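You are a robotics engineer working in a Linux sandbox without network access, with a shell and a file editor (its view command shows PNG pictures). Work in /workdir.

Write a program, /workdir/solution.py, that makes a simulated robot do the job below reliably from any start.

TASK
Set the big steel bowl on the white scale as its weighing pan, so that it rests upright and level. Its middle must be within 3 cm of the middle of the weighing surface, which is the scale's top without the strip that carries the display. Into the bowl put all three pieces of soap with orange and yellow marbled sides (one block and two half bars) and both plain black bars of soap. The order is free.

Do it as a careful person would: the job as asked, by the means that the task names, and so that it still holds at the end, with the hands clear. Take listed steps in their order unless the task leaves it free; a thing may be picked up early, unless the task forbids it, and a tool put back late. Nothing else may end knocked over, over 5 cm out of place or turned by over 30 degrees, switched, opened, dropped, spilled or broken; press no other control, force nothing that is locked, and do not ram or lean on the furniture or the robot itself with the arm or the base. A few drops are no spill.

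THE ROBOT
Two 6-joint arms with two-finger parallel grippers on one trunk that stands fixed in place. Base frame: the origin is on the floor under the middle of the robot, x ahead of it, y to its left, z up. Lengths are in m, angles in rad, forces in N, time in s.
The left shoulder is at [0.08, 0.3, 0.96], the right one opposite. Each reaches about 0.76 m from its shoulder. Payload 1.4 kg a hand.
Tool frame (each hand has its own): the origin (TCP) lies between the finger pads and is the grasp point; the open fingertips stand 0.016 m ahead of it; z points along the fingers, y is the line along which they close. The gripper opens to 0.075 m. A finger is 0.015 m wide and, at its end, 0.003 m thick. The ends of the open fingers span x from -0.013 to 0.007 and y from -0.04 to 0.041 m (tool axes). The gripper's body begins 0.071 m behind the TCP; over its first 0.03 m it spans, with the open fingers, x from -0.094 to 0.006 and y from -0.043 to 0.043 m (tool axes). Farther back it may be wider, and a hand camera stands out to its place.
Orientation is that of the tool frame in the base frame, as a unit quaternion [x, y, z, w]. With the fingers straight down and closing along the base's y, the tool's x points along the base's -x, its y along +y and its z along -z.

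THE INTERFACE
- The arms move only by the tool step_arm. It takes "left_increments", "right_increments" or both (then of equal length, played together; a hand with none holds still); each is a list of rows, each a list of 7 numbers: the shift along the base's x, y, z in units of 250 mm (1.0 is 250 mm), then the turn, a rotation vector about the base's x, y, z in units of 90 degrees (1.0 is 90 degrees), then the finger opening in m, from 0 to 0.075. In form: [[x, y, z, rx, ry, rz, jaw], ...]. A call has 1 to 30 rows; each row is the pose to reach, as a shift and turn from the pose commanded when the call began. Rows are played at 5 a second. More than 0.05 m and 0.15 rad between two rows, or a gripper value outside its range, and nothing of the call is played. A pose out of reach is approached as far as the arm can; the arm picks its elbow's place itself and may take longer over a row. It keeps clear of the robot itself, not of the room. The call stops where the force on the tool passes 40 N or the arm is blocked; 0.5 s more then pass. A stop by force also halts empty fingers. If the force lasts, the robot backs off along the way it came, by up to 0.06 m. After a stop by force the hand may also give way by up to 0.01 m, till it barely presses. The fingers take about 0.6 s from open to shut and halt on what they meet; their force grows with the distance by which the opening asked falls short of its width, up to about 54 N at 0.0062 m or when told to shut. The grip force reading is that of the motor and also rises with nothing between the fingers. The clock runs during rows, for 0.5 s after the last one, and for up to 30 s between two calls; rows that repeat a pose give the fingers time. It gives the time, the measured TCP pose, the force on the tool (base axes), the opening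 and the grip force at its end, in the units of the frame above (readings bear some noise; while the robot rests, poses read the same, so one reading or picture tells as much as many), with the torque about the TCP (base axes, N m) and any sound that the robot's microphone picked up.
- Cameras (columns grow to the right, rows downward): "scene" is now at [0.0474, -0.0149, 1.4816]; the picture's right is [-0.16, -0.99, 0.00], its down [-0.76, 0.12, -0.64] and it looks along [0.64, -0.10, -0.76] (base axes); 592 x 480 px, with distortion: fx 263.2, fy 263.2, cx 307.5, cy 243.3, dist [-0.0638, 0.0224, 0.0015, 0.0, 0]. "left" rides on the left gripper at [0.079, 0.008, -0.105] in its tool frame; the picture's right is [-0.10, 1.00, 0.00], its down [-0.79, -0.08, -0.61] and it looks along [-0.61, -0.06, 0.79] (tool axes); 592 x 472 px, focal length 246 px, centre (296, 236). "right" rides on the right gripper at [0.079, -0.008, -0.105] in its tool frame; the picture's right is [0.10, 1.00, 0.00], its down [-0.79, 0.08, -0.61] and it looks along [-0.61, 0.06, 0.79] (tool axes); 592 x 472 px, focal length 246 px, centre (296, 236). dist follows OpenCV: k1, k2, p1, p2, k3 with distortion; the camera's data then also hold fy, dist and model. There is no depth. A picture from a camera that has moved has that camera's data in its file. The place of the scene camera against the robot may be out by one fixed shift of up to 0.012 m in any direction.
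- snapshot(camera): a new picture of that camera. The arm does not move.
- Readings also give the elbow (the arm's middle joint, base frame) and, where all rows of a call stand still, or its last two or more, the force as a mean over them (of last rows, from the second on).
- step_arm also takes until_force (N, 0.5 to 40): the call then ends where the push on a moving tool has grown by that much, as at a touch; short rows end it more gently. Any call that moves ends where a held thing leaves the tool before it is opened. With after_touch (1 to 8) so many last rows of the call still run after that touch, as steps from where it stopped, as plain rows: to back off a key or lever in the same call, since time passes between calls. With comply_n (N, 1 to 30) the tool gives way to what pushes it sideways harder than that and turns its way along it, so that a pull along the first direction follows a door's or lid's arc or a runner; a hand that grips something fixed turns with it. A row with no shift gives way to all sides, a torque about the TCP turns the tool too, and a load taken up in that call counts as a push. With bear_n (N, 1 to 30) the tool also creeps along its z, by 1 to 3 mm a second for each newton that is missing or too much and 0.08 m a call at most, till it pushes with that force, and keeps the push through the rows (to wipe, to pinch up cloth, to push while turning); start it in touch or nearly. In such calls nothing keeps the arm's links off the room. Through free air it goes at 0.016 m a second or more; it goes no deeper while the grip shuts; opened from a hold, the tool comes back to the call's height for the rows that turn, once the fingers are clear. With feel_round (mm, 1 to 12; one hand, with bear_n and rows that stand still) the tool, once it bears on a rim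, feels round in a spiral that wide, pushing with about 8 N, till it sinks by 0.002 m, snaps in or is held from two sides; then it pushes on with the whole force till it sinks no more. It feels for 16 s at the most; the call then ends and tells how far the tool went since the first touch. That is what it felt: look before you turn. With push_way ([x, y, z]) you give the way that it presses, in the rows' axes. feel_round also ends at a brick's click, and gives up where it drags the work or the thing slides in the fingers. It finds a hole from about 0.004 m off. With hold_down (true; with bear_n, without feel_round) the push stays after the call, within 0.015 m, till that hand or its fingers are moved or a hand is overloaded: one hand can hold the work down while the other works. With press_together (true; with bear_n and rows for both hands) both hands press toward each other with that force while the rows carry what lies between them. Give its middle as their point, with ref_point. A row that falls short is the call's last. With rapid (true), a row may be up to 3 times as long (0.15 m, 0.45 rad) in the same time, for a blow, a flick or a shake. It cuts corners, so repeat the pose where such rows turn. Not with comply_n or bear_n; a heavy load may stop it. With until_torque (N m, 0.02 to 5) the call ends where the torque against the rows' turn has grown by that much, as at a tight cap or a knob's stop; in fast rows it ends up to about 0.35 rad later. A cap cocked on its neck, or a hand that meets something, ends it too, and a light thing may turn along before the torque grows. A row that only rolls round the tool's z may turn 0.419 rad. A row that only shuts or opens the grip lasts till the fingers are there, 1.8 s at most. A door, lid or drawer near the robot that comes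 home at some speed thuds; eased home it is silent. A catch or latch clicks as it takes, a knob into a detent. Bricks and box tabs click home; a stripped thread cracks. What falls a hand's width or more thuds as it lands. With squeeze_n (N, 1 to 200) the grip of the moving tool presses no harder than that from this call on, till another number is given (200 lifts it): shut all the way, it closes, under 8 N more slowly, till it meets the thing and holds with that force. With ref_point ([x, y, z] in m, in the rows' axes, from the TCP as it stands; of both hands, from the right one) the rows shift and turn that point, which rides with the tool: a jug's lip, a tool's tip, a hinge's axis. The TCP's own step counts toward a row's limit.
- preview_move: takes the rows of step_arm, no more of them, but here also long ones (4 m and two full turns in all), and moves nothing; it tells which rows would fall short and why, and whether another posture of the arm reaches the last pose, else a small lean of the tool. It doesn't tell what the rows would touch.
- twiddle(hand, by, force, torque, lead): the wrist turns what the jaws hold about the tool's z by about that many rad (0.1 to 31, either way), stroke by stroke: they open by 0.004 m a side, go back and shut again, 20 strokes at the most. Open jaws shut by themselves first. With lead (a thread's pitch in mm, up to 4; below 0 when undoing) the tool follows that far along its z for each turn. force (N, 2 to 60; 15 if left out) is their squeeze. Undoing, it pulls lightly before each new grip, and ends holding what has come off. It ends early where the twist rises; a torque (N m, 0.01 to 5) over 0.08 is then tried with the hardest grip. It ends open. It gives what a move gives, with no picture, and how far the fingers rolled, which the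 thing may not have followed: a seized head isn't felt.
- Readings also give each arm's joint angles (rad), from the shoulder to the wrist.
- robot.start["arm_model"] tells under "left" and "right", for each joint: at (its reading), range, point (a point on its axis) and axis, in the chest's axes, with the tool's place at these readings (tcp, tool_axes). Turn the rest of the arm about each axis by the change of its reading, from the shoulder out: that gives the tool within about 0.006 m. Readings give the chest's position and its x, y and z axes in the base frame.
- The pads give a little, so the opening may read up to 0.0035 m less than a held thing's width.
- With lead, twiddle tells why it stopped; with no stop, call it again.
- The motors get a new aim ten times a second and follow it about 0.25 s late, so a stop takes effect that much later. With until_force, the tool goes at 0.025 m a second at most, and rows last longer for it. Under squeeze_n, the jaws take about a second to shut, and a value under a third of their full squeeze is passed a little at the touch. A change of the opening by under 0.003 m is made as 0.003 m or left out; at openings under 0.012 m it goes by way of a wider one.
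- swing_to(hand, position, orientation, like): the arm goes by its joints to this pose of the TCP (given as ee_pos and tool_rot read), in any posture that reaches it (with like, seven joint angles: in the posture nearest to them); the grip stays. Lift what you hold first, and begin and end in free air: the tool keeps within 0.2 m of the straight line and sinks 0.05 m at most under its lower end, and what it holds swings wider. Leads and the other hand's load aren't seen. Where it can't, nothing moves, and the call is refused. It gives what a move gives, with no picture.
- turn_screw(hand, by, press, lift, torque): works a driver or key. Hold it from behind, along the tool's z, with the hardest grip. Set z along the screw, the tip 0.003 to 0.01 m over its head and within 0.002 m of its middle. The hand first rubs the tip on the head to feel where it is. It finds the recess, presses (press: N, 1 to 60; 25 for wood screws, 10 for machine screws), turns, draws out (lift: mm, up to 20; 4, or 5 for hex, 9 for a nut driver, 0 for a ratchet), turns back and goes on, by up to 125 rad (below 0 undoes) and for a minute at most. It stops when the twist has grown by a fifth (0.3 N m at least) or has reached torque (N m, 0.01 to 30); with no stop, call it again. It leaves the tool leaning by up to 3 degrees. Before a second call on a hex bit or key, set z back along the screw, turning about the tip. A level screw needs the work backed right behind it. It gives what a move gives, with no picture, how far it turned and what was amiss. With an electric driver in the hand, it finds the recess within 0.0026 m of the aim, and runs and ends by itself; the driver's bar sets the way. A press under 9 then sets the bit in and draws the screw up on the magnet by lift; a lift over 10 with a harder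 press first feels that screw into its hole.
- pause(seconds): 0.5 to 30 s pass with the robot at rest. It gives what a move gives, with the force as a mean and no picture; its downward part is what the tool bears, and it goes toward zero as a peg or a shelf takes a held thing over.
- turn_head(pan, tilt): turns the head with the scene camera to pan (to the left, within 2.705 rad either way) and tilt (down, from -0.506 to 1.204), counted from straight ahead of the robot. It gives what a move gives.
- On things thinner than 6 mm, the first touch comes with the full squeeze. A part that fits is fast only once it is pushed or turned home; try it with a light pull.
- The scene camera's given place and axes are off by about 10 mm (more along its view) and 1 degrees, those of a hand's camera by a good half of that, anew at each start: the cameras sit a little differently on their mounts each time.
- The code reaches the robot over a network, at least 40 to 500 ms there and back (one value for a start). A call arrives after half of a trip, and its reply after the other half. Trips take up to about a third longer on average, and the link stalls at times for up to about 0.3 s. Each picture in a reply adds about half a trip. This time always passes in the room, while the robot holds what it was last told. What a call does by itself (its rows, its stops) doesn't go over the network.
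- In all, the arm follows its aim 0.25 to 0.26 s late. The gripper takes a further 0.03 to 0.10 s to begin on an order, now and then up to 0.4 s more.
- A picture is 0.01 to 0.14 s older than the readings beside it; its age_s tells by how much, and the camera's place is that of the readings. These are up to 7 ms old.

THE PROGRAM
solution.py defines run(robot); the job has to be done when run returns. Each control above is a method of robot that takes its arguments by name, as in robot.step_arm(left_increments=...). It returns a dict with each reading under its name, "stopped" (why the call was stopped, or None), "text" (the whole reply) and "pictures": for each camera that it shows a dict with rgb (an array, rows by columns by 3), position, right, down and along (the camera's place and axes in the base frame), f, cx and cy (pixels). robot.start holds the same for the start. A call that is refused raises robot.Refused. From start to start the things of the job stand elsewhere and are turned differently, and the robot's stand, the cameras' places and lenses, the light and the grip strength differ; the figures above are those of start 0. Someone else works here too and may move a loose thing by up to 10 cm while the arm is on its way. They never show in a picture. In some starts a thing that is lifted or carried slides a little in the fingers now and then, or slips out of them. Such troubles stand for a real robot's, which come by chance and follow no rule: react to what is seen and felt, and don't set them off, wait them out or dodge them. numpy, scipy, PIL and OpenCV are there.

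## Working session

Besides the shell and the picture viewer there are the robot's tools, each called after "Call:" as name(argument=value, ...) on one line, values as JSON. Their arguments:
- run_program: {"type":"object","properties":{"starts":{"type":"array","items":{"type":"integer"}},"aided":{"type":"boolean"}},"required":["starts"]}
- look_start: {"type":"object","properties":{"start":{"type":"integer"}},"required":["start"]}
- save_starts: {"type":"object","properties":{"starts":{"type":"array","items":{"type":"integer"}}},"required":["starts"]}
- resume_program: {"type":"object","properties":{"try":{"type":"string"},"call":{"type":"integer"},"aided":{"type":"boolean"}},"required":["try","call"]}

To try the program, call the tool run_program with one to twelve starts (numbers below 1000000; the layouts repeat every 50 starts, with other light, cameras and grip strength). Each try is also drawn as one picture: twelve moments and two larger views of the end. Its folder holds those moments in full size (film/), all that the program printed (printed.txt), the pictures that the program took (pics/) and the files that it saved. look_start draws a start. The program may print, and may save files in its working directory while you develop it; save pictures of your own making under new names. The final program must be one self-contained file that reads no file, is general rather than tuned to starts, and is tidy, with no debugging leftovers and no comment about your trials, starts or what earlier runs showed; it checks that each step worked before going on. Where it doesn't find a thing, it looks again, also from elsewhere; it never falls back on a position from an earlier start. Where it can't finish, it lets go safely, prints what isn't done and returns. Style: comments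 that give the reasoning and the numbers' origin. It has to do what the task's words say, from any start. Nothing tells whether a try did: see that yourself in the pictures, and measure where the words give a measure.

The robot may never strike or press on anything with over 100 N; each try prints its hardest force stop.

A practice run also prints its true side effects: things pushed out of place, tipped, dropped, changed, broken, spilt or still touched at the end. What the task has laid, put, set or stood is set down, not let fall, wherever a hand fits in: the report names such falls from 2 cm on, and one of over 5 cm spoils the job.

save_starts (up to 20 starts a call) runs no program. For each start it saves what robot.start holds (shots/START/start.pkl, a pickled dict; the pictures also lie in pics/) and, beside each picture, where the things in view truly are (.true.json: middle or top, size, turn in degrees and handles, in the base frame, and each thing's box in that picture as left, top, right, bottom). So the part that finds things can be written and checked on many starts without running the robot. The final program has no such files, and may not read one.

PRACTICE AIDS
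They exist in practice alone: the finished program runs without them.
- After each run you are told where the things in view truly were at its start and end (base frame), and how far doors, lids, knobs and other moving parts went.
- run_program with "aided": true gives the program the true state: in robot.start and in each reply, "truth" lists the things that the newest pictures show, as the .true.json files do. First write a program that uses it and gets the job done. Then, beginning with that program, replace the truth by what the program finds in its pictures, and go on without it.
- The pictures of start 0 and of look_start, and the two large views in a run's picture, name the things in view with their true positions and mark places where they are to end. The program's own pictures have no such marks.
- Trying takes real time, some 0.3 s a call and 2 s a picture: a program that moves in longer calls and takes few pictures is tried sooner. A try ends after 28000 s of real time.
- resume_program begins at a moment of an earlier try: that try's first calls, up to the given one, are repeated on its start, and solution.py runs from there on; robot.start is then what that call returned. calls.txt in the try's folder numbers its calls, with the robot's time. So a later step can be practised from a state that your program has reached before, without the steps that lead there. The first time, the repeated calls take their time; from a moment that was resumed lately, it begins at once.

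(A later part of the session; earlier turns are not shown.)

```bash
cd /workdir; cat src/p3.py
```

```text
# ----------------------------------------------------------------------------- kinematics

# Link lengths and joint ranges, as the robot's arm model gives them.
UPPER_ARM, FOREARM, ELBOW_KINK, WRIST_LINK = 0.264, np.hypot(0.245, 0.06), np.arctan2(0.06, 0.245), 0.074
SHOULDER_OUT = 0.02
WRIST_TO_TCP = np.array([0.044, 0.0, 0.1663])
WRIST_RANGE = np.array([1.535, 1.535, 2.059])                  # pitch, yaw and roll, either way
POINTING_AHEAD = np.array([[0.0, 0.0, 1.0], [0.0, 1.0, 0.0], [-1.0, 0.0, 0.0]])


def shoulder(side):
    return np.array([0.06, 0.3 * side, 0.96])


def joints_for(side, position, axes):
    """The six joint angles for a pose, and the length by which the arm could still stretch."""
    x, z = axes[..., 0], axes[..., 2]
    wrist = position - axes @ WRIST_TO_TCP - shoulder(side)
    swing = np.arctan2(wrist[..., 1], wrist[..., 0])
    c, s = np.cos(swing), np.sin(swing)
    pitch = np.arctan2(-z[..., 2], z[..., 0] * c + z[..., 1] * s)
    yaw = np.arcsin(np.clip(z[..., 1] * c - z[..., 0] * s, -1, 1))
    out = np.hypot(wrist[..., 0], wrist[..., 1]) - SHOULDER_OUT - WRIST_LINK * np.cos(pitch)
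    up = wrist[..., 2] + WRIST_LINK * np.sin(pitch)
    span = np.hypot(out, up)
    bend = np.arccos(np.clip((span ** 2 - UPPER_ARM ** 2 - FOREARM ** 2) / (2 * UPPER_ARM * FOREARM), -1, 1))
    lift = np.arctan2(out, up) - np.arctan2(FOREARM * np.sin(bend), UPPER_ARM + FOREARM * np.cos(bend))
    unrolled = -vector(np.sin(pitch) * c, np.sin(pitch) * s, np.cos(pitch))
    roll = np.arctan2((np.cross(unrolled, x) * z).sum(-1), (unrolled * x).sum(-1))
    flex = pitch - (lift + bend + ELBOW_KINK - np.pi / 2)
    return np.stack([swing, lift, bend, flex, yaw, roll], -1), UPPER_ARM + FOREARM - span


def pose_for(side, joints):
    swing, lift, bend, flex, yaw, roll = np.moveaxis(joints, -1, 0)
    pitch = lift + bend + ELBOW_KINK + flex - np.pi / 2
    out = SHOULDER_OUT + UPPER_ARM * np.sin(lift) + FOREARM * np.sin(lift + bend) + WRIST_LINK * np.cos(pitch)
    up = UPPER_ARM * np.cos(lift) + FOREARM * np.cos(lift + bend) - WRIST_LINK * np.sin(pitch)
    axes = about(2, swing) @ about(1, pitch) @ about(2, yaw) @ POINTING_AHEAD @ about(2, roll)
    return shoulder(side) + vector(out * np.cos(swing), out * np.sin(swing), up) + axes @ WRIST_TO_TCP, axes


def joint_slack(joints):
    """What is left of the tightest joint's range, at 0.1 m per rad so that it compares with lengths."""
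    return 0.1 * np.minimum((WRIST_RANGE - abs(joints[..., 3:])).min(-1), 1.19 - abs(joints[..., 2] - 1.45))


def sensitivity(side, joints):
    """How the hand shifts and turns with each of the six joints, and with two shifts of the whole arm."""
    (position, axes), (moved, turned) = pose_for(side, joints), pose_for(side, joints + 1e-5 * np.eye(6))
    return np.c_[np.c_[moved - position, turn_between(axes, turned)].T / 1e-5, np.eye(6, 3), np.eye(6, 3)]


@functools.lru_cache(maxsize=8)
def hand_shape(opening):
    """The hand as spheres in the tool frame: centres and radii. The first FINGER_SPHERES are fingers."""
    spheres = []
    for way in (1, -1):
        for t in (0, 0.1, 0.2, 0.32, 0.45, 0.6, 0.8, 1):        # from the tip of the wedge to its base
            radius = 0.0015 + 0.009 * t ** 1.5
            front, back = 0.006 - 0.002 * t - radius, -0.003 - 0.087 * t + radius
            spheres += [(x, way * (opening / 2 + radius), 0.015 - 0.076 * t, radius)
                        for x in (front, (front + back) / 2, back)]
    spheres += [(x, y, -0.086, 0.017) for x in (-0.079, -0.044, -0.009) for y in (-0.03, -0.01, 0.01, 0.03)]
    spheres += [(-0.044, 0, z, 0.035) for z in (-0.12, -0.145, -0.17)]                     # wrist
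    spheres += [(x, 0, -0.123 + 0.12 * x, 0.007) for x in np.arange(-0.005, 0.07, 0.01)]   # camera stalk
    spheres += [(0.085, 0, -0.113, 0.021)]                                                 # camera
    spheres = np.array(spheres)
    return spheres[:, :3], spheres[:, 3]


FINGER_SPHERES = 48
# The finger's outline as its own camera sees it: x, distance outside the pad's face, z.
FINGER_OUTLINE = np.array([[-41, 0, -38], [-7.3, 0, 12], [8, 0.8, 14.5], [8.3, 7.2, -17.3], [6.5, 19.4, -41]]) / 1000


# ------------------------------------------------------------------------------------ arms

class Arm:
    """One arm. It is told true poses and allows for how far its readings were seen to be off."""

    def __init__(self, robot, name):
        self.robot, self.name, self.side = robot, name, 1 if name == 'left' else -1
        self.note(robot.start)
        self.aim = self.reading                                # the pose last commanded
        self.opening = OPEN                                    # the opening last commanded
        self.load = np.zeros((0, 3))                           # points of what it holds, tool frame
        self.parted = self.load                                # where the last load left the hand
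        self.held_width = 0.0
        self.origin, self.trail = [], []                       # joints where it lifted the load, and commands since
        self.forget()
        picture, (position, axes) = robot.start['pictures'][name], self.reading
        self.camera_at = (picture['position'] - position) @ axes
        self.camera_axes = axes.T @ np.array([picture[way] for way in ('right', 'down', 'along')]).T
        self.calibrate_camera(picture)

    def forget(self):
        """Start afresh with the errors: an offset of each joint, a shift of the arm against the room
        as the head camera sees it, and a further shift against the thing at hand. The joints may be
        3 degrees off each, but in such a way that the TCP is out by only some millimetres at the
        bench's edge. The head camera adds a centimetre."""
        self.errors, self.covariance = np.zeros(12), np.diag(np.square([0.05] * 6 + [0] * 6))
        self.learn(sensitivity(self.side, np.array([0, 0.6, 0.8, 1.3, 0, 0]))[:3], np.zeros(3), 0.005 ** 2 * np.eye(3))
        self.covariance[6:8, 6:8] = 0.008 ** 2 * np.eye(2)

    def change_target(self):
        """Each thing has its own error of place, which says nothing about the next one's."""
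        self.errors[9:] = self.covariance[9:] = self.covariance[:, 9:] = 0
        self.covariance[9:, 9:] = np.diag(np.square([0.005, 0.005, 0.002]))

    def learn(self, slopes, miss, noise):
        """A Kalman filter's update from three measures that depend on the errors with these slopes."""
        gain = self.covariance @ slopes.T @ np.linalg.inv(slopes @ self.covariance @ slopes.T + noise)
        self.errors = self.errors + gain @ miss
        self.covariance = self.covariance - gain @ slopes @ self.covariance

    def note(self, reply):
        self.reading = (np.array(reply[self.name + '_ee_pos']),
                        Rotation.from_quat(reply[self.name + '_tool_rot']).as_matrix())
        self.joints = joints_for(self.side, *self.reading)[0]
        self.width = reply[self.name + '_gripper_width']

    def pose_at(self, joints):
        """Where the hand truly is when its joints read like this."""
        position, axes = pose_for(self.side, joints + self.errors[:6])
        return position + self.errors[6:9] + self.errors[9:], axes

    def joints_at(self, position, axes):
        """What the joints read at a true pose, and how far within the arm's reach it lies."""
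        joints, spare = joints_for(self.side, position - self.errors[6:9] - self.errors[9:], axes)
        joints -= self.errors[:6]
        return joints, np.minimum(spare, joint_slack(joints))

    @property
    def pose(self):
        return self.pose_at(self.joints)

    @property
    def slopes(self):
        return sensitivity(self.side, self.joints + self.errors[:6])

    @property
    def doubt(self):
        """How far the hand may be shifted and turned from its pose, as standard deviations."""
        return np.sqrt(np.diag(self.slopes @ self.covariance @ self.slopes.T))

    @property
    def holding(self):
        return len(self.load) > 0

    def slack(self, position, axes):
        return self.joints_at(position, axes)[1]

    def body(self, position, axes, opening):
        """The spheres of the hand at a pose, and two for the wrist's motor, which stands out ahead."""
        centres, radii = hand_shape(opening)
        wrist = position - axes @ WRIST_TO_TCP
        ahead = np.cross(axes[..., 2], np.cross(UP, wrist - shoulder(self.side)))
        motor = wrist[..., None, :] + (ahead / length(ahead)[..., None])[..., None, :] * [[0.04], [0.08]]
        return np.concatenate([placed(centres, position, axes), motor], -2), np.r_[radii, 0.035, 0.035]

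    def within_reach(self, position, axes):
        """The nearest command (as read) that the joints allow: the robot ends a call at any other.
        The elbow stays bent by 15 degrees, as a straighter arm reads its friction as a large force."""
        joints, spare = joints_for(self.side, position, axes)
        if spare < 0.0045:
            outward = position - axes @ WRIST_TO_TCP - shoulder(self.side) + WRIST_LINK * UP
            joints, _ = joints_for(self.side, position - outward / length(outward) * (0.0045 - spare), axes)
        joints[3:] = np.clip(joints[3:], 0.01 - WRIST_RANGE, WRIST_RANGE - 0.01)
        return pose_for(self.side, joints)

    def eased(self, position, axes):
        """A pose to look from. High and far out, the wrist can't point the fingers as steeply down."""
        sideways = np.cross(position - shoulder(self.side), UP)
        choices = rotation(np.linspace(0, 0.5, 26)[:, None] * sideways / length(sideways)) @ axes
        return position, choices[np.minimum(self.slack(position, choices), 0.008).argmax()]

    def play(self, poses, pace=0.03, hold=0):
        """Command poses (as read) in turn, at most pace per row; hold adds rows at the last one."""
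        path = [self.aim]
        for position, axes in (self.within_reach(*pose) for pose in poses):
            start, start_axes = path[-1]
            turn = turn_between(start_axes, axes)
            count = int(np.ceil(max(length(position - start) / pace, length(turn) / (4 * pace), 0.01)))
            path += [(start + (position - start) * k / count, rotation(turn * k / count) @ start_axes)
                     for k in range(1, count + 1)]
        path = path[1:] + path[-1:] * hold
        while path:
            part, path = path[:30], path[30:]
            rows = [[*(position - self.aim[0]) / 0.25, *turn_between(self.aim[1], axes) / (np.pi / 2), self.opening]
                    for position, axes in part]
            reply = self.robot.step_arm(**{self.name + '_increments': rows})
            self.note(reply)
            # After a stop or a row out of reach the robot counts on from where the hand is.
            short = 'out of reach' in reply['text']
            self.aim = self.reading if reply['stopped'] or short else part[-1]
            if self.holding and self.width < self.held_width / 2:
                self.part_with_load()
                raise Setback('the load slipped out of the fingers')
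            if reply['stopped']:
                raise Setback('the arm was stopped: %s' % reply['stopped'])
            done = 1 + np.argmin([length(pose[0] - self.aim[0]) for pose in part]) if short else len(part)
            self.trail += part[:done]
            if short and part[done:] + path:
                return self.play(part[done:] + path, pace)

    def set_opening(self, opening, ease=0.0):
        """Move the fingers; ease shifts the command meanwhile, so that the arm stops pressing."""
        self.opening = float(np.clip(opening, 0, OPEN))
        self.play([(self.aim[0] + ease, self.aim[1])], hold=4)

    def move(self, position, axes, pace=0.015, tolerance=0.002):
        """Go straight to a pose and work off the sag and the friction, which are up to 2 cm."""
        goal, goal_axes = pose_for(self.side, self.joints_at(position, axes)[0])
        for attempt in range(5):
            miss, turn = goal - self.reading[0], turn_between(self.reading[1], goal_axes)
            if attempt and length(miss) < tolerance * (1 + attempt / 4) and length(turn) < 0.025:
                break
            gain = 0.8 if attempt else 1.0
            # The arm is a spring of about 0.3 N per mm: these bounds keep a blocked hand near 10 N.
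            lead = np.clip(self.aim[0] + gain * miss - goal, -0.022, (0.025, 0.022, 0.06))
            lead_turn = np.clip(turn_between(goal_axes, rotation(gain * turn) @ self.aim[1]), -0.12, 0.12)
            self.play([(goal + lead, rotation(lead_turn) @ goal_axes)], pace)

    def approach(self, position, axes):
        """Move in between things, and go no farther if the hand doesn't get there."""
        self.move(position, axes, 0.01)
        if length(position - self.pose[0]) > 0.007:
            raise Setback("something is in the hand's way")

    def feel(self, way, distance, press=0.009):
        """Step along a way till the hand falls behind its command by press; gives by how much it has.

        The force readings drown in the joints' friction, but a light touch holds the soft arm back.
        A free hand keeps its lag to within 4 mm, once the first step has taken up the friction.
        """
        start, lags = self.reading[0], []
        while (self.reading[0] - start) @ way < distance and len(lags) < distance / 0.005 + 5:
            self.play([(self.aim[0] + 0.005 * way, self.aim[1])])
            lags.append((self.aim[0] - self.reading[0]) @ way)
            behind = lags[-1] - np.median(lags[:4])
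            if behind > press:
                break
        return max(behind, 0)

    def take(self, points, width):
        """Shut the fingers on a thing, given by its points, and check its width between them."""
        opening = self.opening
        self.set_opening(0)
        found = self.width
        if abs(found - width) > 0.011:
            self.set_opening(opening)
            raise Setback('the fingers shut to %.0f mm instead of %.0f mm' % (1000 * found, 1000 * width))
        position, axes = self.pose
        self.load, self.held_width = (points - position) @ axes, found
        self.origin, self.trail = [self.joints], []

    def lift(self, position, axes):
        self.move(position, axes, 0.01, 0.006)
        self.origin, self.trail = self.origin + [self.joints], []

    def part_with_load(self):
        self.load, self.parted = self.load[:0], placed(self.load, *self.pose)

    def let_go(self, ease=0.0):
        """Open by 9 mm a side: enough to free the load, and little to push its neighbours with."""
        self.part_with_load()
        self.set_opening(self.held_width + 0.018, ease)

    def back_out(self):
        """Return the load along the way it came, and rise between straight up and the fingers' line."""
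        if self.holding:
            self.play(self.trail[::-1], 0.02)
            for joints in self.origin[::-1]:
                self.move(*self.pose_at(joints), 0.01, 0.003)
            self.let_go()
        way = UP - self.aim[1][:, 2]
        self.play([(self.aim[0] + way / way[2] * np.clip(1.1 - self.aim[0][2], 0, 0.11), self.aim[1])], 0.015)

    def travel(self, position, axes, room):
        """Go to a pose in an arc that keeps the hand and its load clear of the room's things."""
        first, last = self.joints, self.joints_at(position, axes)[0]
        coarse = np.r_[0:FINGER_SPHERES:4, 2:FINGER_SPHERES:7, FINGER_SPHERES:FINGER_SPHERES + 23:2, -3:0]
        load = self.load[::max(1, len(self.load) // 30)]
        t = (1 - np.cos(np.linspace(0, np.pi, 20)[1:])) / 2     # closer together near both ends
        bows = np.sin(np.pi * np.outer(t, (1, 2, 3)))

        def arcs(trials):
            return first + np.outer(t, last - first) + bows @ trials.reshape(-1, 3, 6)

        def cost(trials):
            joints = arcs(trials)
            at, turned = self.pose_at(joints)
            points, radii = self.body(at, turned, max(self.width, self.opening))
            points = np.concatenate([points[..., coarse, :], placed(load, at, turned)], -2)
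            radii = np.r_[radii[coarse], np.zeros(len(load))]
            gaps = (np.minimum(room.gap(points), room.stock_gap(points)) - radii).min(-1)
            # A load stays over the bench, so that it can't slip to the floor.
            overhang = room.overhang(at + turned @ load.mean(0)).sum(1) if self.holding else 0
            # 35 mm covers the sag and the corners that the lagging arm cuts.
            return (1.5 * overhang + 300 * np.square(short_of(0.035, gaps)).sum(1) + 30 * short_of(0.006, joint_slack(joints)).sum(1)
                    + 3 * short_of(min(0.3, first[2], last[2]), joints[..., 2]).sum(1)
                    + length(np.diff(at, axis=1)).sum(1) + 0.15 * np.square(trials).sum(1))

        raised = np.zeros(18)
        raised[1] = -0.25 * min(1, 8 * length(position - self.pose[0]))
        best, _ = minimise(cost, raised, np.repeat([0.14, 0.07, 0.04], 6), 12, 150)
        path = list(zip(*pose_for(self.side, arcs(best)[0])))
        self.play([(at + 0.006 * UP, turned) for at, turned in path])       # the arm hangs about 6 mm low

    def look(self):
        """A view from the hand's camera, squared with the room, with the hand and its load masked."""
        view = View(self.robot.snapshot(camera=self.name)['pictures'][self.name], self.camera_at, self.camera_axes)
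        centres, radii = hand_shape(self.width)
        lumps = centres[:, None] + radii[:, None, None] * NORMALS
        half = FINGER_SPHERES // 2
        for part in (lumps[:half], lumps[half:FINGER_SPHERES], self.load, CORNERS * (0.1, 0.12, 0.04) - (0.04, 0, 0.076)):
            if len(part):
                view.hide(part.reshape(-1, 3), 4)
        # From one look to the next the joints' play and the links' bending change.
        self.covariance = self.covariance + np.diag(np.square([0.003] * 6 + [0.0005] * 3 + [0.003, 0.003, 0.001]))
        view.axes = self.pose[1] @ self.camera_axes
        self.learn(self.slopes[3:], view.squaring_turn(self.doubt[3:] + 0.008), 0.01 ** 2 * np.eye(3))
        position, axes = self.pose
        view.position, view.axes = position + axes @ self.camera_at, axes @ self.camera_axes
        return view

    def calibrate_camera(self, picture):
        """Find where the camera really sits, from the open fingers in a picture: it may be 8 mm off."""
        view = View(picture, self.camera_at, self.camera_axes)
        t = np.linspace(0, len(FINGER_OUTLINE) - 1, 41)
        line = np.array([np.interp(t, range(len(FINGER_OUTLINE)), part) for part in FINGER_OUTLINE.T]).T
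        fingers = np.array([(line + (0, OPEN / 2, 0)) * (1, way, 1) for way in (1, -1)])
        ends = fingers[:, :-1].reshape(-1, 3), fingers[:, 1:].reshape(-1, 3)
        best = np.zeros(3)
        for blur, spread in ((3, 0.005), (0, 0.0015)):
            best, lowest = minimise(lambda some: -view.along(*(end - some[:, None] for end in ends), blur)[0].mean(1),
                                    best, [spread] * 3, 8, 400)
        if -lowest > 0.3:                                      # the fingers score 0.4 to 0.65
            self.camera_at = self.camera_at + best

    def locate(self, pivot, score, loose=0.0):
        """Fit a thing that is expected at pivot to the hand's view. It stands level at a known
        height, unless it is loose (up to 1): then it may lean in any way.

        score(centres, turns, blur) rates poses of the thing. Gives the score, the rotation that
        it has turned by, and how far from its expected place it shows against the fingers.
        """
        doubt = np.r_[self.doubt[:3] + (0.005, 0.005, 0.002), 0.008, 0.008, 0.12]
        doubt += loose * np.array([0.004, 0.004, 0.008, 0.2, 0.2, 0.1])

        def cost(blur):
            return lambda some: (0.008 * np.square(some / doubt).sum(1)
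                                 - score(pivot + some[:, :3], rotation(some[:, 3:]), blur))

        tipping = 1 if loose else 0.3
        spreads = [doubt * (scale, scale, 1, tipping, tipping, scale) for scale in (0.5, 1, 1.5, 2.5)]
        coarse = [minimise(cost(4), np.zeros(6), spread, 6, 400)[0] for spread in spreads]
        middle = [minimise(cost(2), start, doubt * 0.5, 7, 200)[0] for start in coarse]
        best, _ = min((minimise(cost(0), start, doubt * 0.25, 8, 200) for start in middle), key=lambda fit: fit[1])
        best, lowest = minimise(cost(0), best, doubt * 0.15, 12, 200)
        if loose:
            return -lowest, rotation(best[3:]), best[:3]
        # What a level thing seems to lean by is the hand's own error.
        return -lowest, about(2, best[5]), best[:3] + np.cross(best[3:] * (1, 1, 0), self.pose[0] - pivot)
```

```bash
cd /workdir; cat src/p4.py
```

```text
# -------------------------------------------------------------------------------- planning

class Room:
    """What is known of the bench: its front edge, the scale, the bowl and the soap."""

    def __init__(self):
        self.front = self.scale = self.bowl = None
        self.pieces, self.pile = [], []                        # on the bench, and in the bowl
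        self.settled_view, self.settled = None, []             # when all pieces last showed, with nothing amiss
        self.decoys = []                                       # what a close look showed to be other soap

    @property
    def pan(self):
        """The middle of the weighing surface."""
        return self.scale.centre + self.scale.axes @ (-DISPLAY_STRIP / 2, 0, SCALE[2] / 2)

    def put_bowl(self, bowl):
        """The bowl is here now, and the pile has come with it."""
        for piece in self.pile:
            piece.centre += bowl.foot - self.bowl.foot
        self.bowl = bowl

    def without(self, *pieces):
        rest = copy.copy(self)
        rest.pieces = [piece for piece in self.pieces if piece not in pieces]
        return rest

    def strayed(self, piece):
        """How far a piece lies from where there was one when nothing was amiss."""
        return min((length((piece.centre - old.centre)[:2]) for old in self.settled if old.kind == piece.kind), default=0)

    def level_at(self, places):
        """The height of what a thing would stand on at these places."""
        over_scale = self.scale.gap(vector(places[..., 0], places[..., 1], self.scale.centre[2])) < 0
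        return np.where(over_scale, self.scale.top, BENCH)

    def bowl_at(self, places):
        """How the bowl stands with its foot at these x and y. Beside the scale's edge it leans away."""
        places = vector(places[..., 0], places[..., 1], self.scale.centre[2])
        local = (places - self.scale.centre) @ self.scale.axes
        away = (local - np.clip(local, -SCALE / 2, SCALE / 2)) @ self.scale.axes.T
        reach = length(away)
        lean = (reach > 0) * short_of(SCALE[2], np.interp(reach, BOWL_R, BOWL_Z)) / (reach + BOWL_R[1])
        places[..., 2] = self.level_at(places) + BOWL_R[1] * lean
        return Bowl(places, rotation(np.cross(UP, away) * (lean / (reach + 1e-9))[..., None]))

    def gap(self, points):
        gaps = points[..., 2] - BENCH
        for thing in [self.scale, self.bowl] + self.pieces + self.pile:
            if thing is not None:
                gaps = np.minimum(gaps, thing.gap(points))
        return gaps

    def pile_gap(self, points):
        """Distance from what a piece would come to lie on in the bowl."""
        return np.min([self.bowl.above_floor(points)] + [piece.gap(points) for piece in self.pile], 0)

    def overhang(self, points):
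        """How far points lie before the middle of the free strip."""
        return short_of(self.front + 0.055, points[..., 0])

    def stock_gap(self, points):
        """Distance from where other soap may stand: anywhere behind the strip, but not in the bowl."""
        gaps = np.maximum(self.front + STOCK_FROM - points[..., 0], points[..., 2] - BENCH - STOCK_HEIGHT)
        if self.bowl is not None:
            gaps = np.maximum(gaps, 0.17 - length((points - self.bowl.foot)[..., :2]))
        return gaps


class Reach:
    """Where the hand takes or leaves a thing of some width, and the straight way back from there."""

    def __init__(self, position, axes, back, width, cost=0.0, opening=OPEN):
        self.position, self.axes, self.back, self.width, self.cost = position, axes, back, width, cost
        self.opening = opening

    def pose(self, away=0.0, up=0.0):
        return self.position + away * self.back + up * UP, self.axes

    def turn(self, pivot, turn):
        self.position = pivot + turn @ (self.position - pivot)
        self.axes, self.back = turn @ self.axes, turn @ self.back


NEAR, STAND_OFF = 0.033, 0.06        # the fingertips are just clear of a piece, and well clear of it


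def plan_grip(arm, room, piece, quarter, lean, play):
    """A grip with the fingers heading along one of the piece's four level directions.

    lean is the tilt wished for. Leaning forward, the hand takes the near end and can lay the
    piece down flat; leaning back, it takes the far end and the piece hangs deep into the bowl.
    play is the room between each open finger and the piece.
    """
    frame = piece.axes @ about(2, quarter * np.pi / 2)
    run, width = piece.size[quarter % 2], piece.size[1 - quarter % 2]
    under = [other for other in room.pieces if other.gap(piece.centre - UP * (piece.size[2] / 2 + 0.005)) < 0]
    others, skin = room.without(piece, *under), piece.skin()[::3]
    opening, in_stock = min(OPEN, width + 2 * play), max(0, 0.003 - room.stock_gap(skin).min())
    # One that has strayed among the stock may lie right against it.
    behind = piece.corners()[:, 0].max() + 0.004 if in_stock and room.strayed(piece) > 0.012 else np.inf
    wish = np.array([lean, 0, 0, -np.sign(lean) * max(0, run / 2 - 0.019),
                     max(0, piece.size[2] / 2 - 0.014), lean * 0.6])

    def unpack(trials):
        tilt, bank, skew, along, height, slope = trials.T
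        return (piece.centre + vector(along, 0, height) @ frame.T, frame @ hand_axes(skew, tilt, bank),
                frame @ hand_axes(skew, slope, bank) @ -UP)

    def cost(trials):
        position, axes, back = unpack(trials)
        total = abs(trials - wish) @ (0.02, 0.05, 0.04, 0.6, 0.4, 0.005)
        # The fingertips must reach far enough down the piece, but not to what it lies on.
        tips = placed(hand_shape(width)[0][:FINGER_SPHERES], position - piece.centre, axes) @ frame[:, 2]
        tips = piece.size[2] / 2 + tips.reshape(len(trials), 2, -1).min(2)
        total += 4 * short_of(0.007, tips.min(1)) + 4 * short_of(tips.max(1), piece.size[2] - 0.014)
        total += 4 * short_of(abs(trials[:, 3]), run / 2 - 0.014) + short_of(abs(trials[:, 1:3]), 0.27).sum(1)
        total += short_of(abs(trials[:, 5]), 0.7)
        for away in (0, NEAR, STAND_OFF):
            at = position + away * back
            points, radii = arm.body(at, axes, opening)
            finger = np.arange(len(radii)) < FINGER_SPHERES
            margin = np.where(finger & (points[..., 2] < piece.top), 0.003, 0.016)
            total += 6 * short_of(0.01, arm.slack(at, axes))
            total += 4 * short_of(margin + radii, others.gap(points)).max(1)
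            total += 4 * short_of(0.016, others.bowl.gap(points) - radii).max(1)
            total += 3 * short_of(0.006 + radii, piece.gap(points)).max(1)
            for other in under:
                total += 2 * short_of(0.01 + radii, other.gap(points))[:, ~finger].max(1)
            # The hand keeps out of where stock may stand. Round a piece that lies there, it can only try to.
            weight = np.maximum(2 * ramp(piece.gap(points), 0.075, 0.1), 0.2 if in_stock else 1.5)
            total += (weight * short_of(margin + 0.004 + radii, room.stock_gap(points))).max(1)
            total += 1.5 * short_of(radii, np.maximum(behind - points[..., 0], points[..., 2] - BENCH - STOCK_HEIGHT)).max(1)
            if away:
                total += 3 * short_of(0.006, others.gap(skin + away * back[:, None] + 0.004 * UP).min(1))
                # The camera has to see the piece from here, past the bowl.
                sight = np.linspace(at + axes @ arm.camera_at, piece.centre, 7, axis=1)
                total += short_of(0.015, room.bowl.outside(sight)).max(1)
        return total

    best, lowest = minimise(cost, wish, [0.3, 0.08, 0.14, 0.008, 0.004, 0.3], 14, 120)
    return Reach(*(part[0] for part in unpack(best[None])), width, lowest - play, opening)


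def plan_lift(arm, room, grip):
    """Back out with a piece, but towards the bench's edge only as far as there is no other way."""
    ways = STAND_OFF * grip.back + vector(np.arange(0, 0.04, 0.004), 0, 0.006)
    at = grip.position + ways[:, None] * np.array([[0.4], [0.7], [1]])
    axes = np.broadcast_to(grip.axes, at.shape + (3,))
    points, radii = arm.body(at, axes, arm.width)
    points, radii = np.concatenate([points, placed(arm.load, at, axes)], 2), np.r_[radii, np.zeros(len(arm.load))]
    gaps = (np.minimum(room.gap(points), room.stock_gap(points)) - radii).min(2)
    free = (gaps > np.minimum(0.014, gaps[0] - 0.001)).all(1) & (arm.slack(at, axes).min(1) > 0.004)
    costs = room.overhang(at[:, -1] + grip.axes @ arm.load.mean(0))
    return at[np.argmin(np.where(free, costs, 1)), -1], grip.axes


FEEL_FROM = 0.045        # the hand feels its way over this length, as the pile is known only roughly


def plan_lay(arm, room, load, width):
    """The pose that brings the middle of a held piece lowest in the bowl.

    Whatever height is left at the release the piece may still slide or topple down. The bowl is
    at the end of the arm's reach, so the hand comes in tilted, its camera outside the rim.
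    """
    bowl, middle = room.bowl, load.mean(0)
    lengthwise = np.linalg.svd(load - middle, full_matrices=False)[2][0]
    bearing = np.arctan2(*(bowl.foot - shoulder(arm.side))[1::-1])

    def unpack(trials):
        heading, tilt, roll, slope = trials.T[:4]
        return (bowl.foot + trials[:, 4:] @ about(2, bearing).T, hand_axes(bearing + heading, tilt) @ about(2, roll),
                hand_axes(bearing + heading, slope) @ -UP)

    def cost(trials):
        position, axes, back = unpack(trials)
        piece = placed(load, position, axes)
        x, y, z = (position + axes @ middle).T
        upright = abs(axes @ lengthwise)[:, 2]
        # Rolled far, one finger would be under the piece; nearly upright, the piece would stay standing.
        total = z - bowl.foot[2] + 0.012 * abs(trials[:, 2]) + 0.3 * short_of(upright, 0.8) + 0.01 * upright
        touch = room.pile_gap(piece).min(1)
        total += 6 * short_of(0, touch) + 0.4 * abs(touch)
        if width < 0.025:                                      # on edge atop the pile, it would tip the next one off
            for other in room.pile:
                total += 1.5 * short_of(0.02, other.gap(vector(x, y, other.centre[2])))
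        # Pressed on its steep wall, the bowl tips at about 2 N.
        total += 2 * short_of(length((piece - bowl.foot)[..., :2]).max(1), 0.095) + short_of(abs(trials[:, 3]), 0.7)
        for away in (0, FEEL_FROM / 2, FEEL_FROM, 0.085, 0.13):
            at = position + away * back
            points, radii = arm.body(at, axes, width + 0.014)
            total += (6 if away < 0.05 else 1) * short_of(0.008, arm.slack(at, axes))
            total += 4 * short_of(0.008 + radii, bowl.gap(points)).max(1)
            if away < FEEL_FROM:
                total += 2 * short_of(radii, room.without(*room.pieces).gap(points)).max(1)
            if away:
                moved = piece + away * back[:, None]
                total += 3 * short_of(min(away / 2, 0.016), bowl.gap(moved).min(1))
                for other in room.pile:
                    total += 3 * short_of(min(away / 4, 0.015), other.gap(moved).min(1))
        if room.pile:                                          # which may be lower than it is thought
            points, radii = arm.body(position - 0.015 * back, axes, width + 0.014)
            total += short_of(0.003 + radii, bowl.gap(points)).max(1)
        return total

    starts = [[0, 0.8, roll, 0.3, -0.035, across, 0.08] for roll, across in
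              ((0, 0), (0, 0.04), (0, -0.04), (1.5, 0), (-1.5, 0))]
    spread = [0.25, 0.15, 0.3, 0.2, 0.02, 0.015, 0.015]
    best, _ = min((minimise(cost, start, spread, 7, 100) for start in starts), key=lambda fit: fit[1])
    best, lowest = minimise(cost, best, np.multiply(spread, 0.4), 12, 120)
    return Reach(*(part[0] for part in unpack(best[None])), width, lowest)


def room_below(room, lay, load):
    """How far the hand may feel on beyond a planned lay before it, or the piece, meets the bowl."""
    centres, radii = hand_shape(lay.width)
    depths = np.arange(0.008, 0.04, 0.002)
    at = lay.position - depths[:, None] * lay.back
    free = ((room.bowl.gap(placed(centres, at, lay.axes)) - radii).min(1) > 0) & \
           (room.bowl.above_floor(placed(load, at, lay.axes)).min(1) > -0.014)
    return depths[max(0, np.cumprod(free).sum() - 1)]


def plan_transfer(arm, room, piece):
    """Of all ways to grip a piece, the one that is safest to take and lets it down lowest."""
    plays = (0.014, 0.007) if room.strayed(piece) > 0.012 else (0.014,)
    grips = [plan_grip(arm, room, piece, quarter, lean, play)
             for quarter, lean, play in itertools.product(range(4), (0.7, -0.25, -0.7), plays)
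             if piece.size[1 - quarter % 2] < OPEN - 0.012]
    best = min(grip.cost for grip in grips)
    grips = sorted((grip for grip in grips if grip.cost < best + 0.03), key=lambda grip: grip.cost)[:4]
    for grip in grips:
        grip.cost += plan_lay(arm, room, (piece.skin() - grip.position) @ grip.axes, grip.width).cost
    return min(grips, key=lambda grip: grip.cost)


def resting_guess(kind, points, width, room):
    """Where a piece will lie that is let go with these surface points from a grip of this width:
    it comes down flat, then sinks and slides for as long as a slope of 1 in 4 takes it lower."""
    lengthwise = np.linalg.svd(points - points.mean(0), full_matrices=False)[2][0]
    across, tall = sorted(SOAP[kind][1:], key=lambda side: abs(side - width))
    piece = Box(kind, points.mean(0) + 0.02 * UP, about(2, np.arctan2(*lengthwise[1::-1])), (SOAP[kind][0], across, tall))
    steps = 0.002 * np.vstack([-UP, FLAT_CIRCLE - UP / 4])
    # Only what lies under its middle part keeps it from tipping off.
    skin = (piece.skin() - piece.centre) * (0.55, 0.55, 1)
    while True:
        gaps = np.minimum(room.pile_gap(skin + piece.centre + steps[:, None]).min(1),
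                          room.bowl.above_floor(piece.corners() + steps[:, None]).min(1) + 0.003)
        if gaps.max() < 0:
            return piece
        piece.centre += steps[0 if gaps[0] >= 0 else gaps.argmax()]


def rim_grip(bowl, bearing, tilt):
    """A grip over the bowl's lip at a bearing from its middle; the way back runs up the wall."""
    outward = bowl.axes @ about(2, bearing)
    wall = outward @ about(1, 0.22)                            # the wall leans out by about 13 degrees
    return Reach(bowl.rim + 0.122 * outward[..., 0] - 0.026 * wall[..., 2], wall @ hand_axes(np.pi / 2, tilt),
                 wall[..., 2], width=0.014)


def plan_carry(arm, bowl, goal):
    """Bearings of the grip where the bowl is taken and set down, and the hand's tilt."""
    def cost(trials):
        total = abs(trials - (-1.75, -1.75, 0.72)) @ (0.01, 0.01, 0.06)
        for standing, bearing in ((bowl, trials[:, 0]), (goal, trials[:, 1])):
            for away in (0, 0.08):
                total += 3 * short_of(0.025, arm.slack(*rim_grip(standing, bearing, trials[:, 2]).pose(away)))
        return total
    return minimise(cost, [-1.75, -1.75, 0.72], [0.3, 0.3, 0.1], 8)[0]
```

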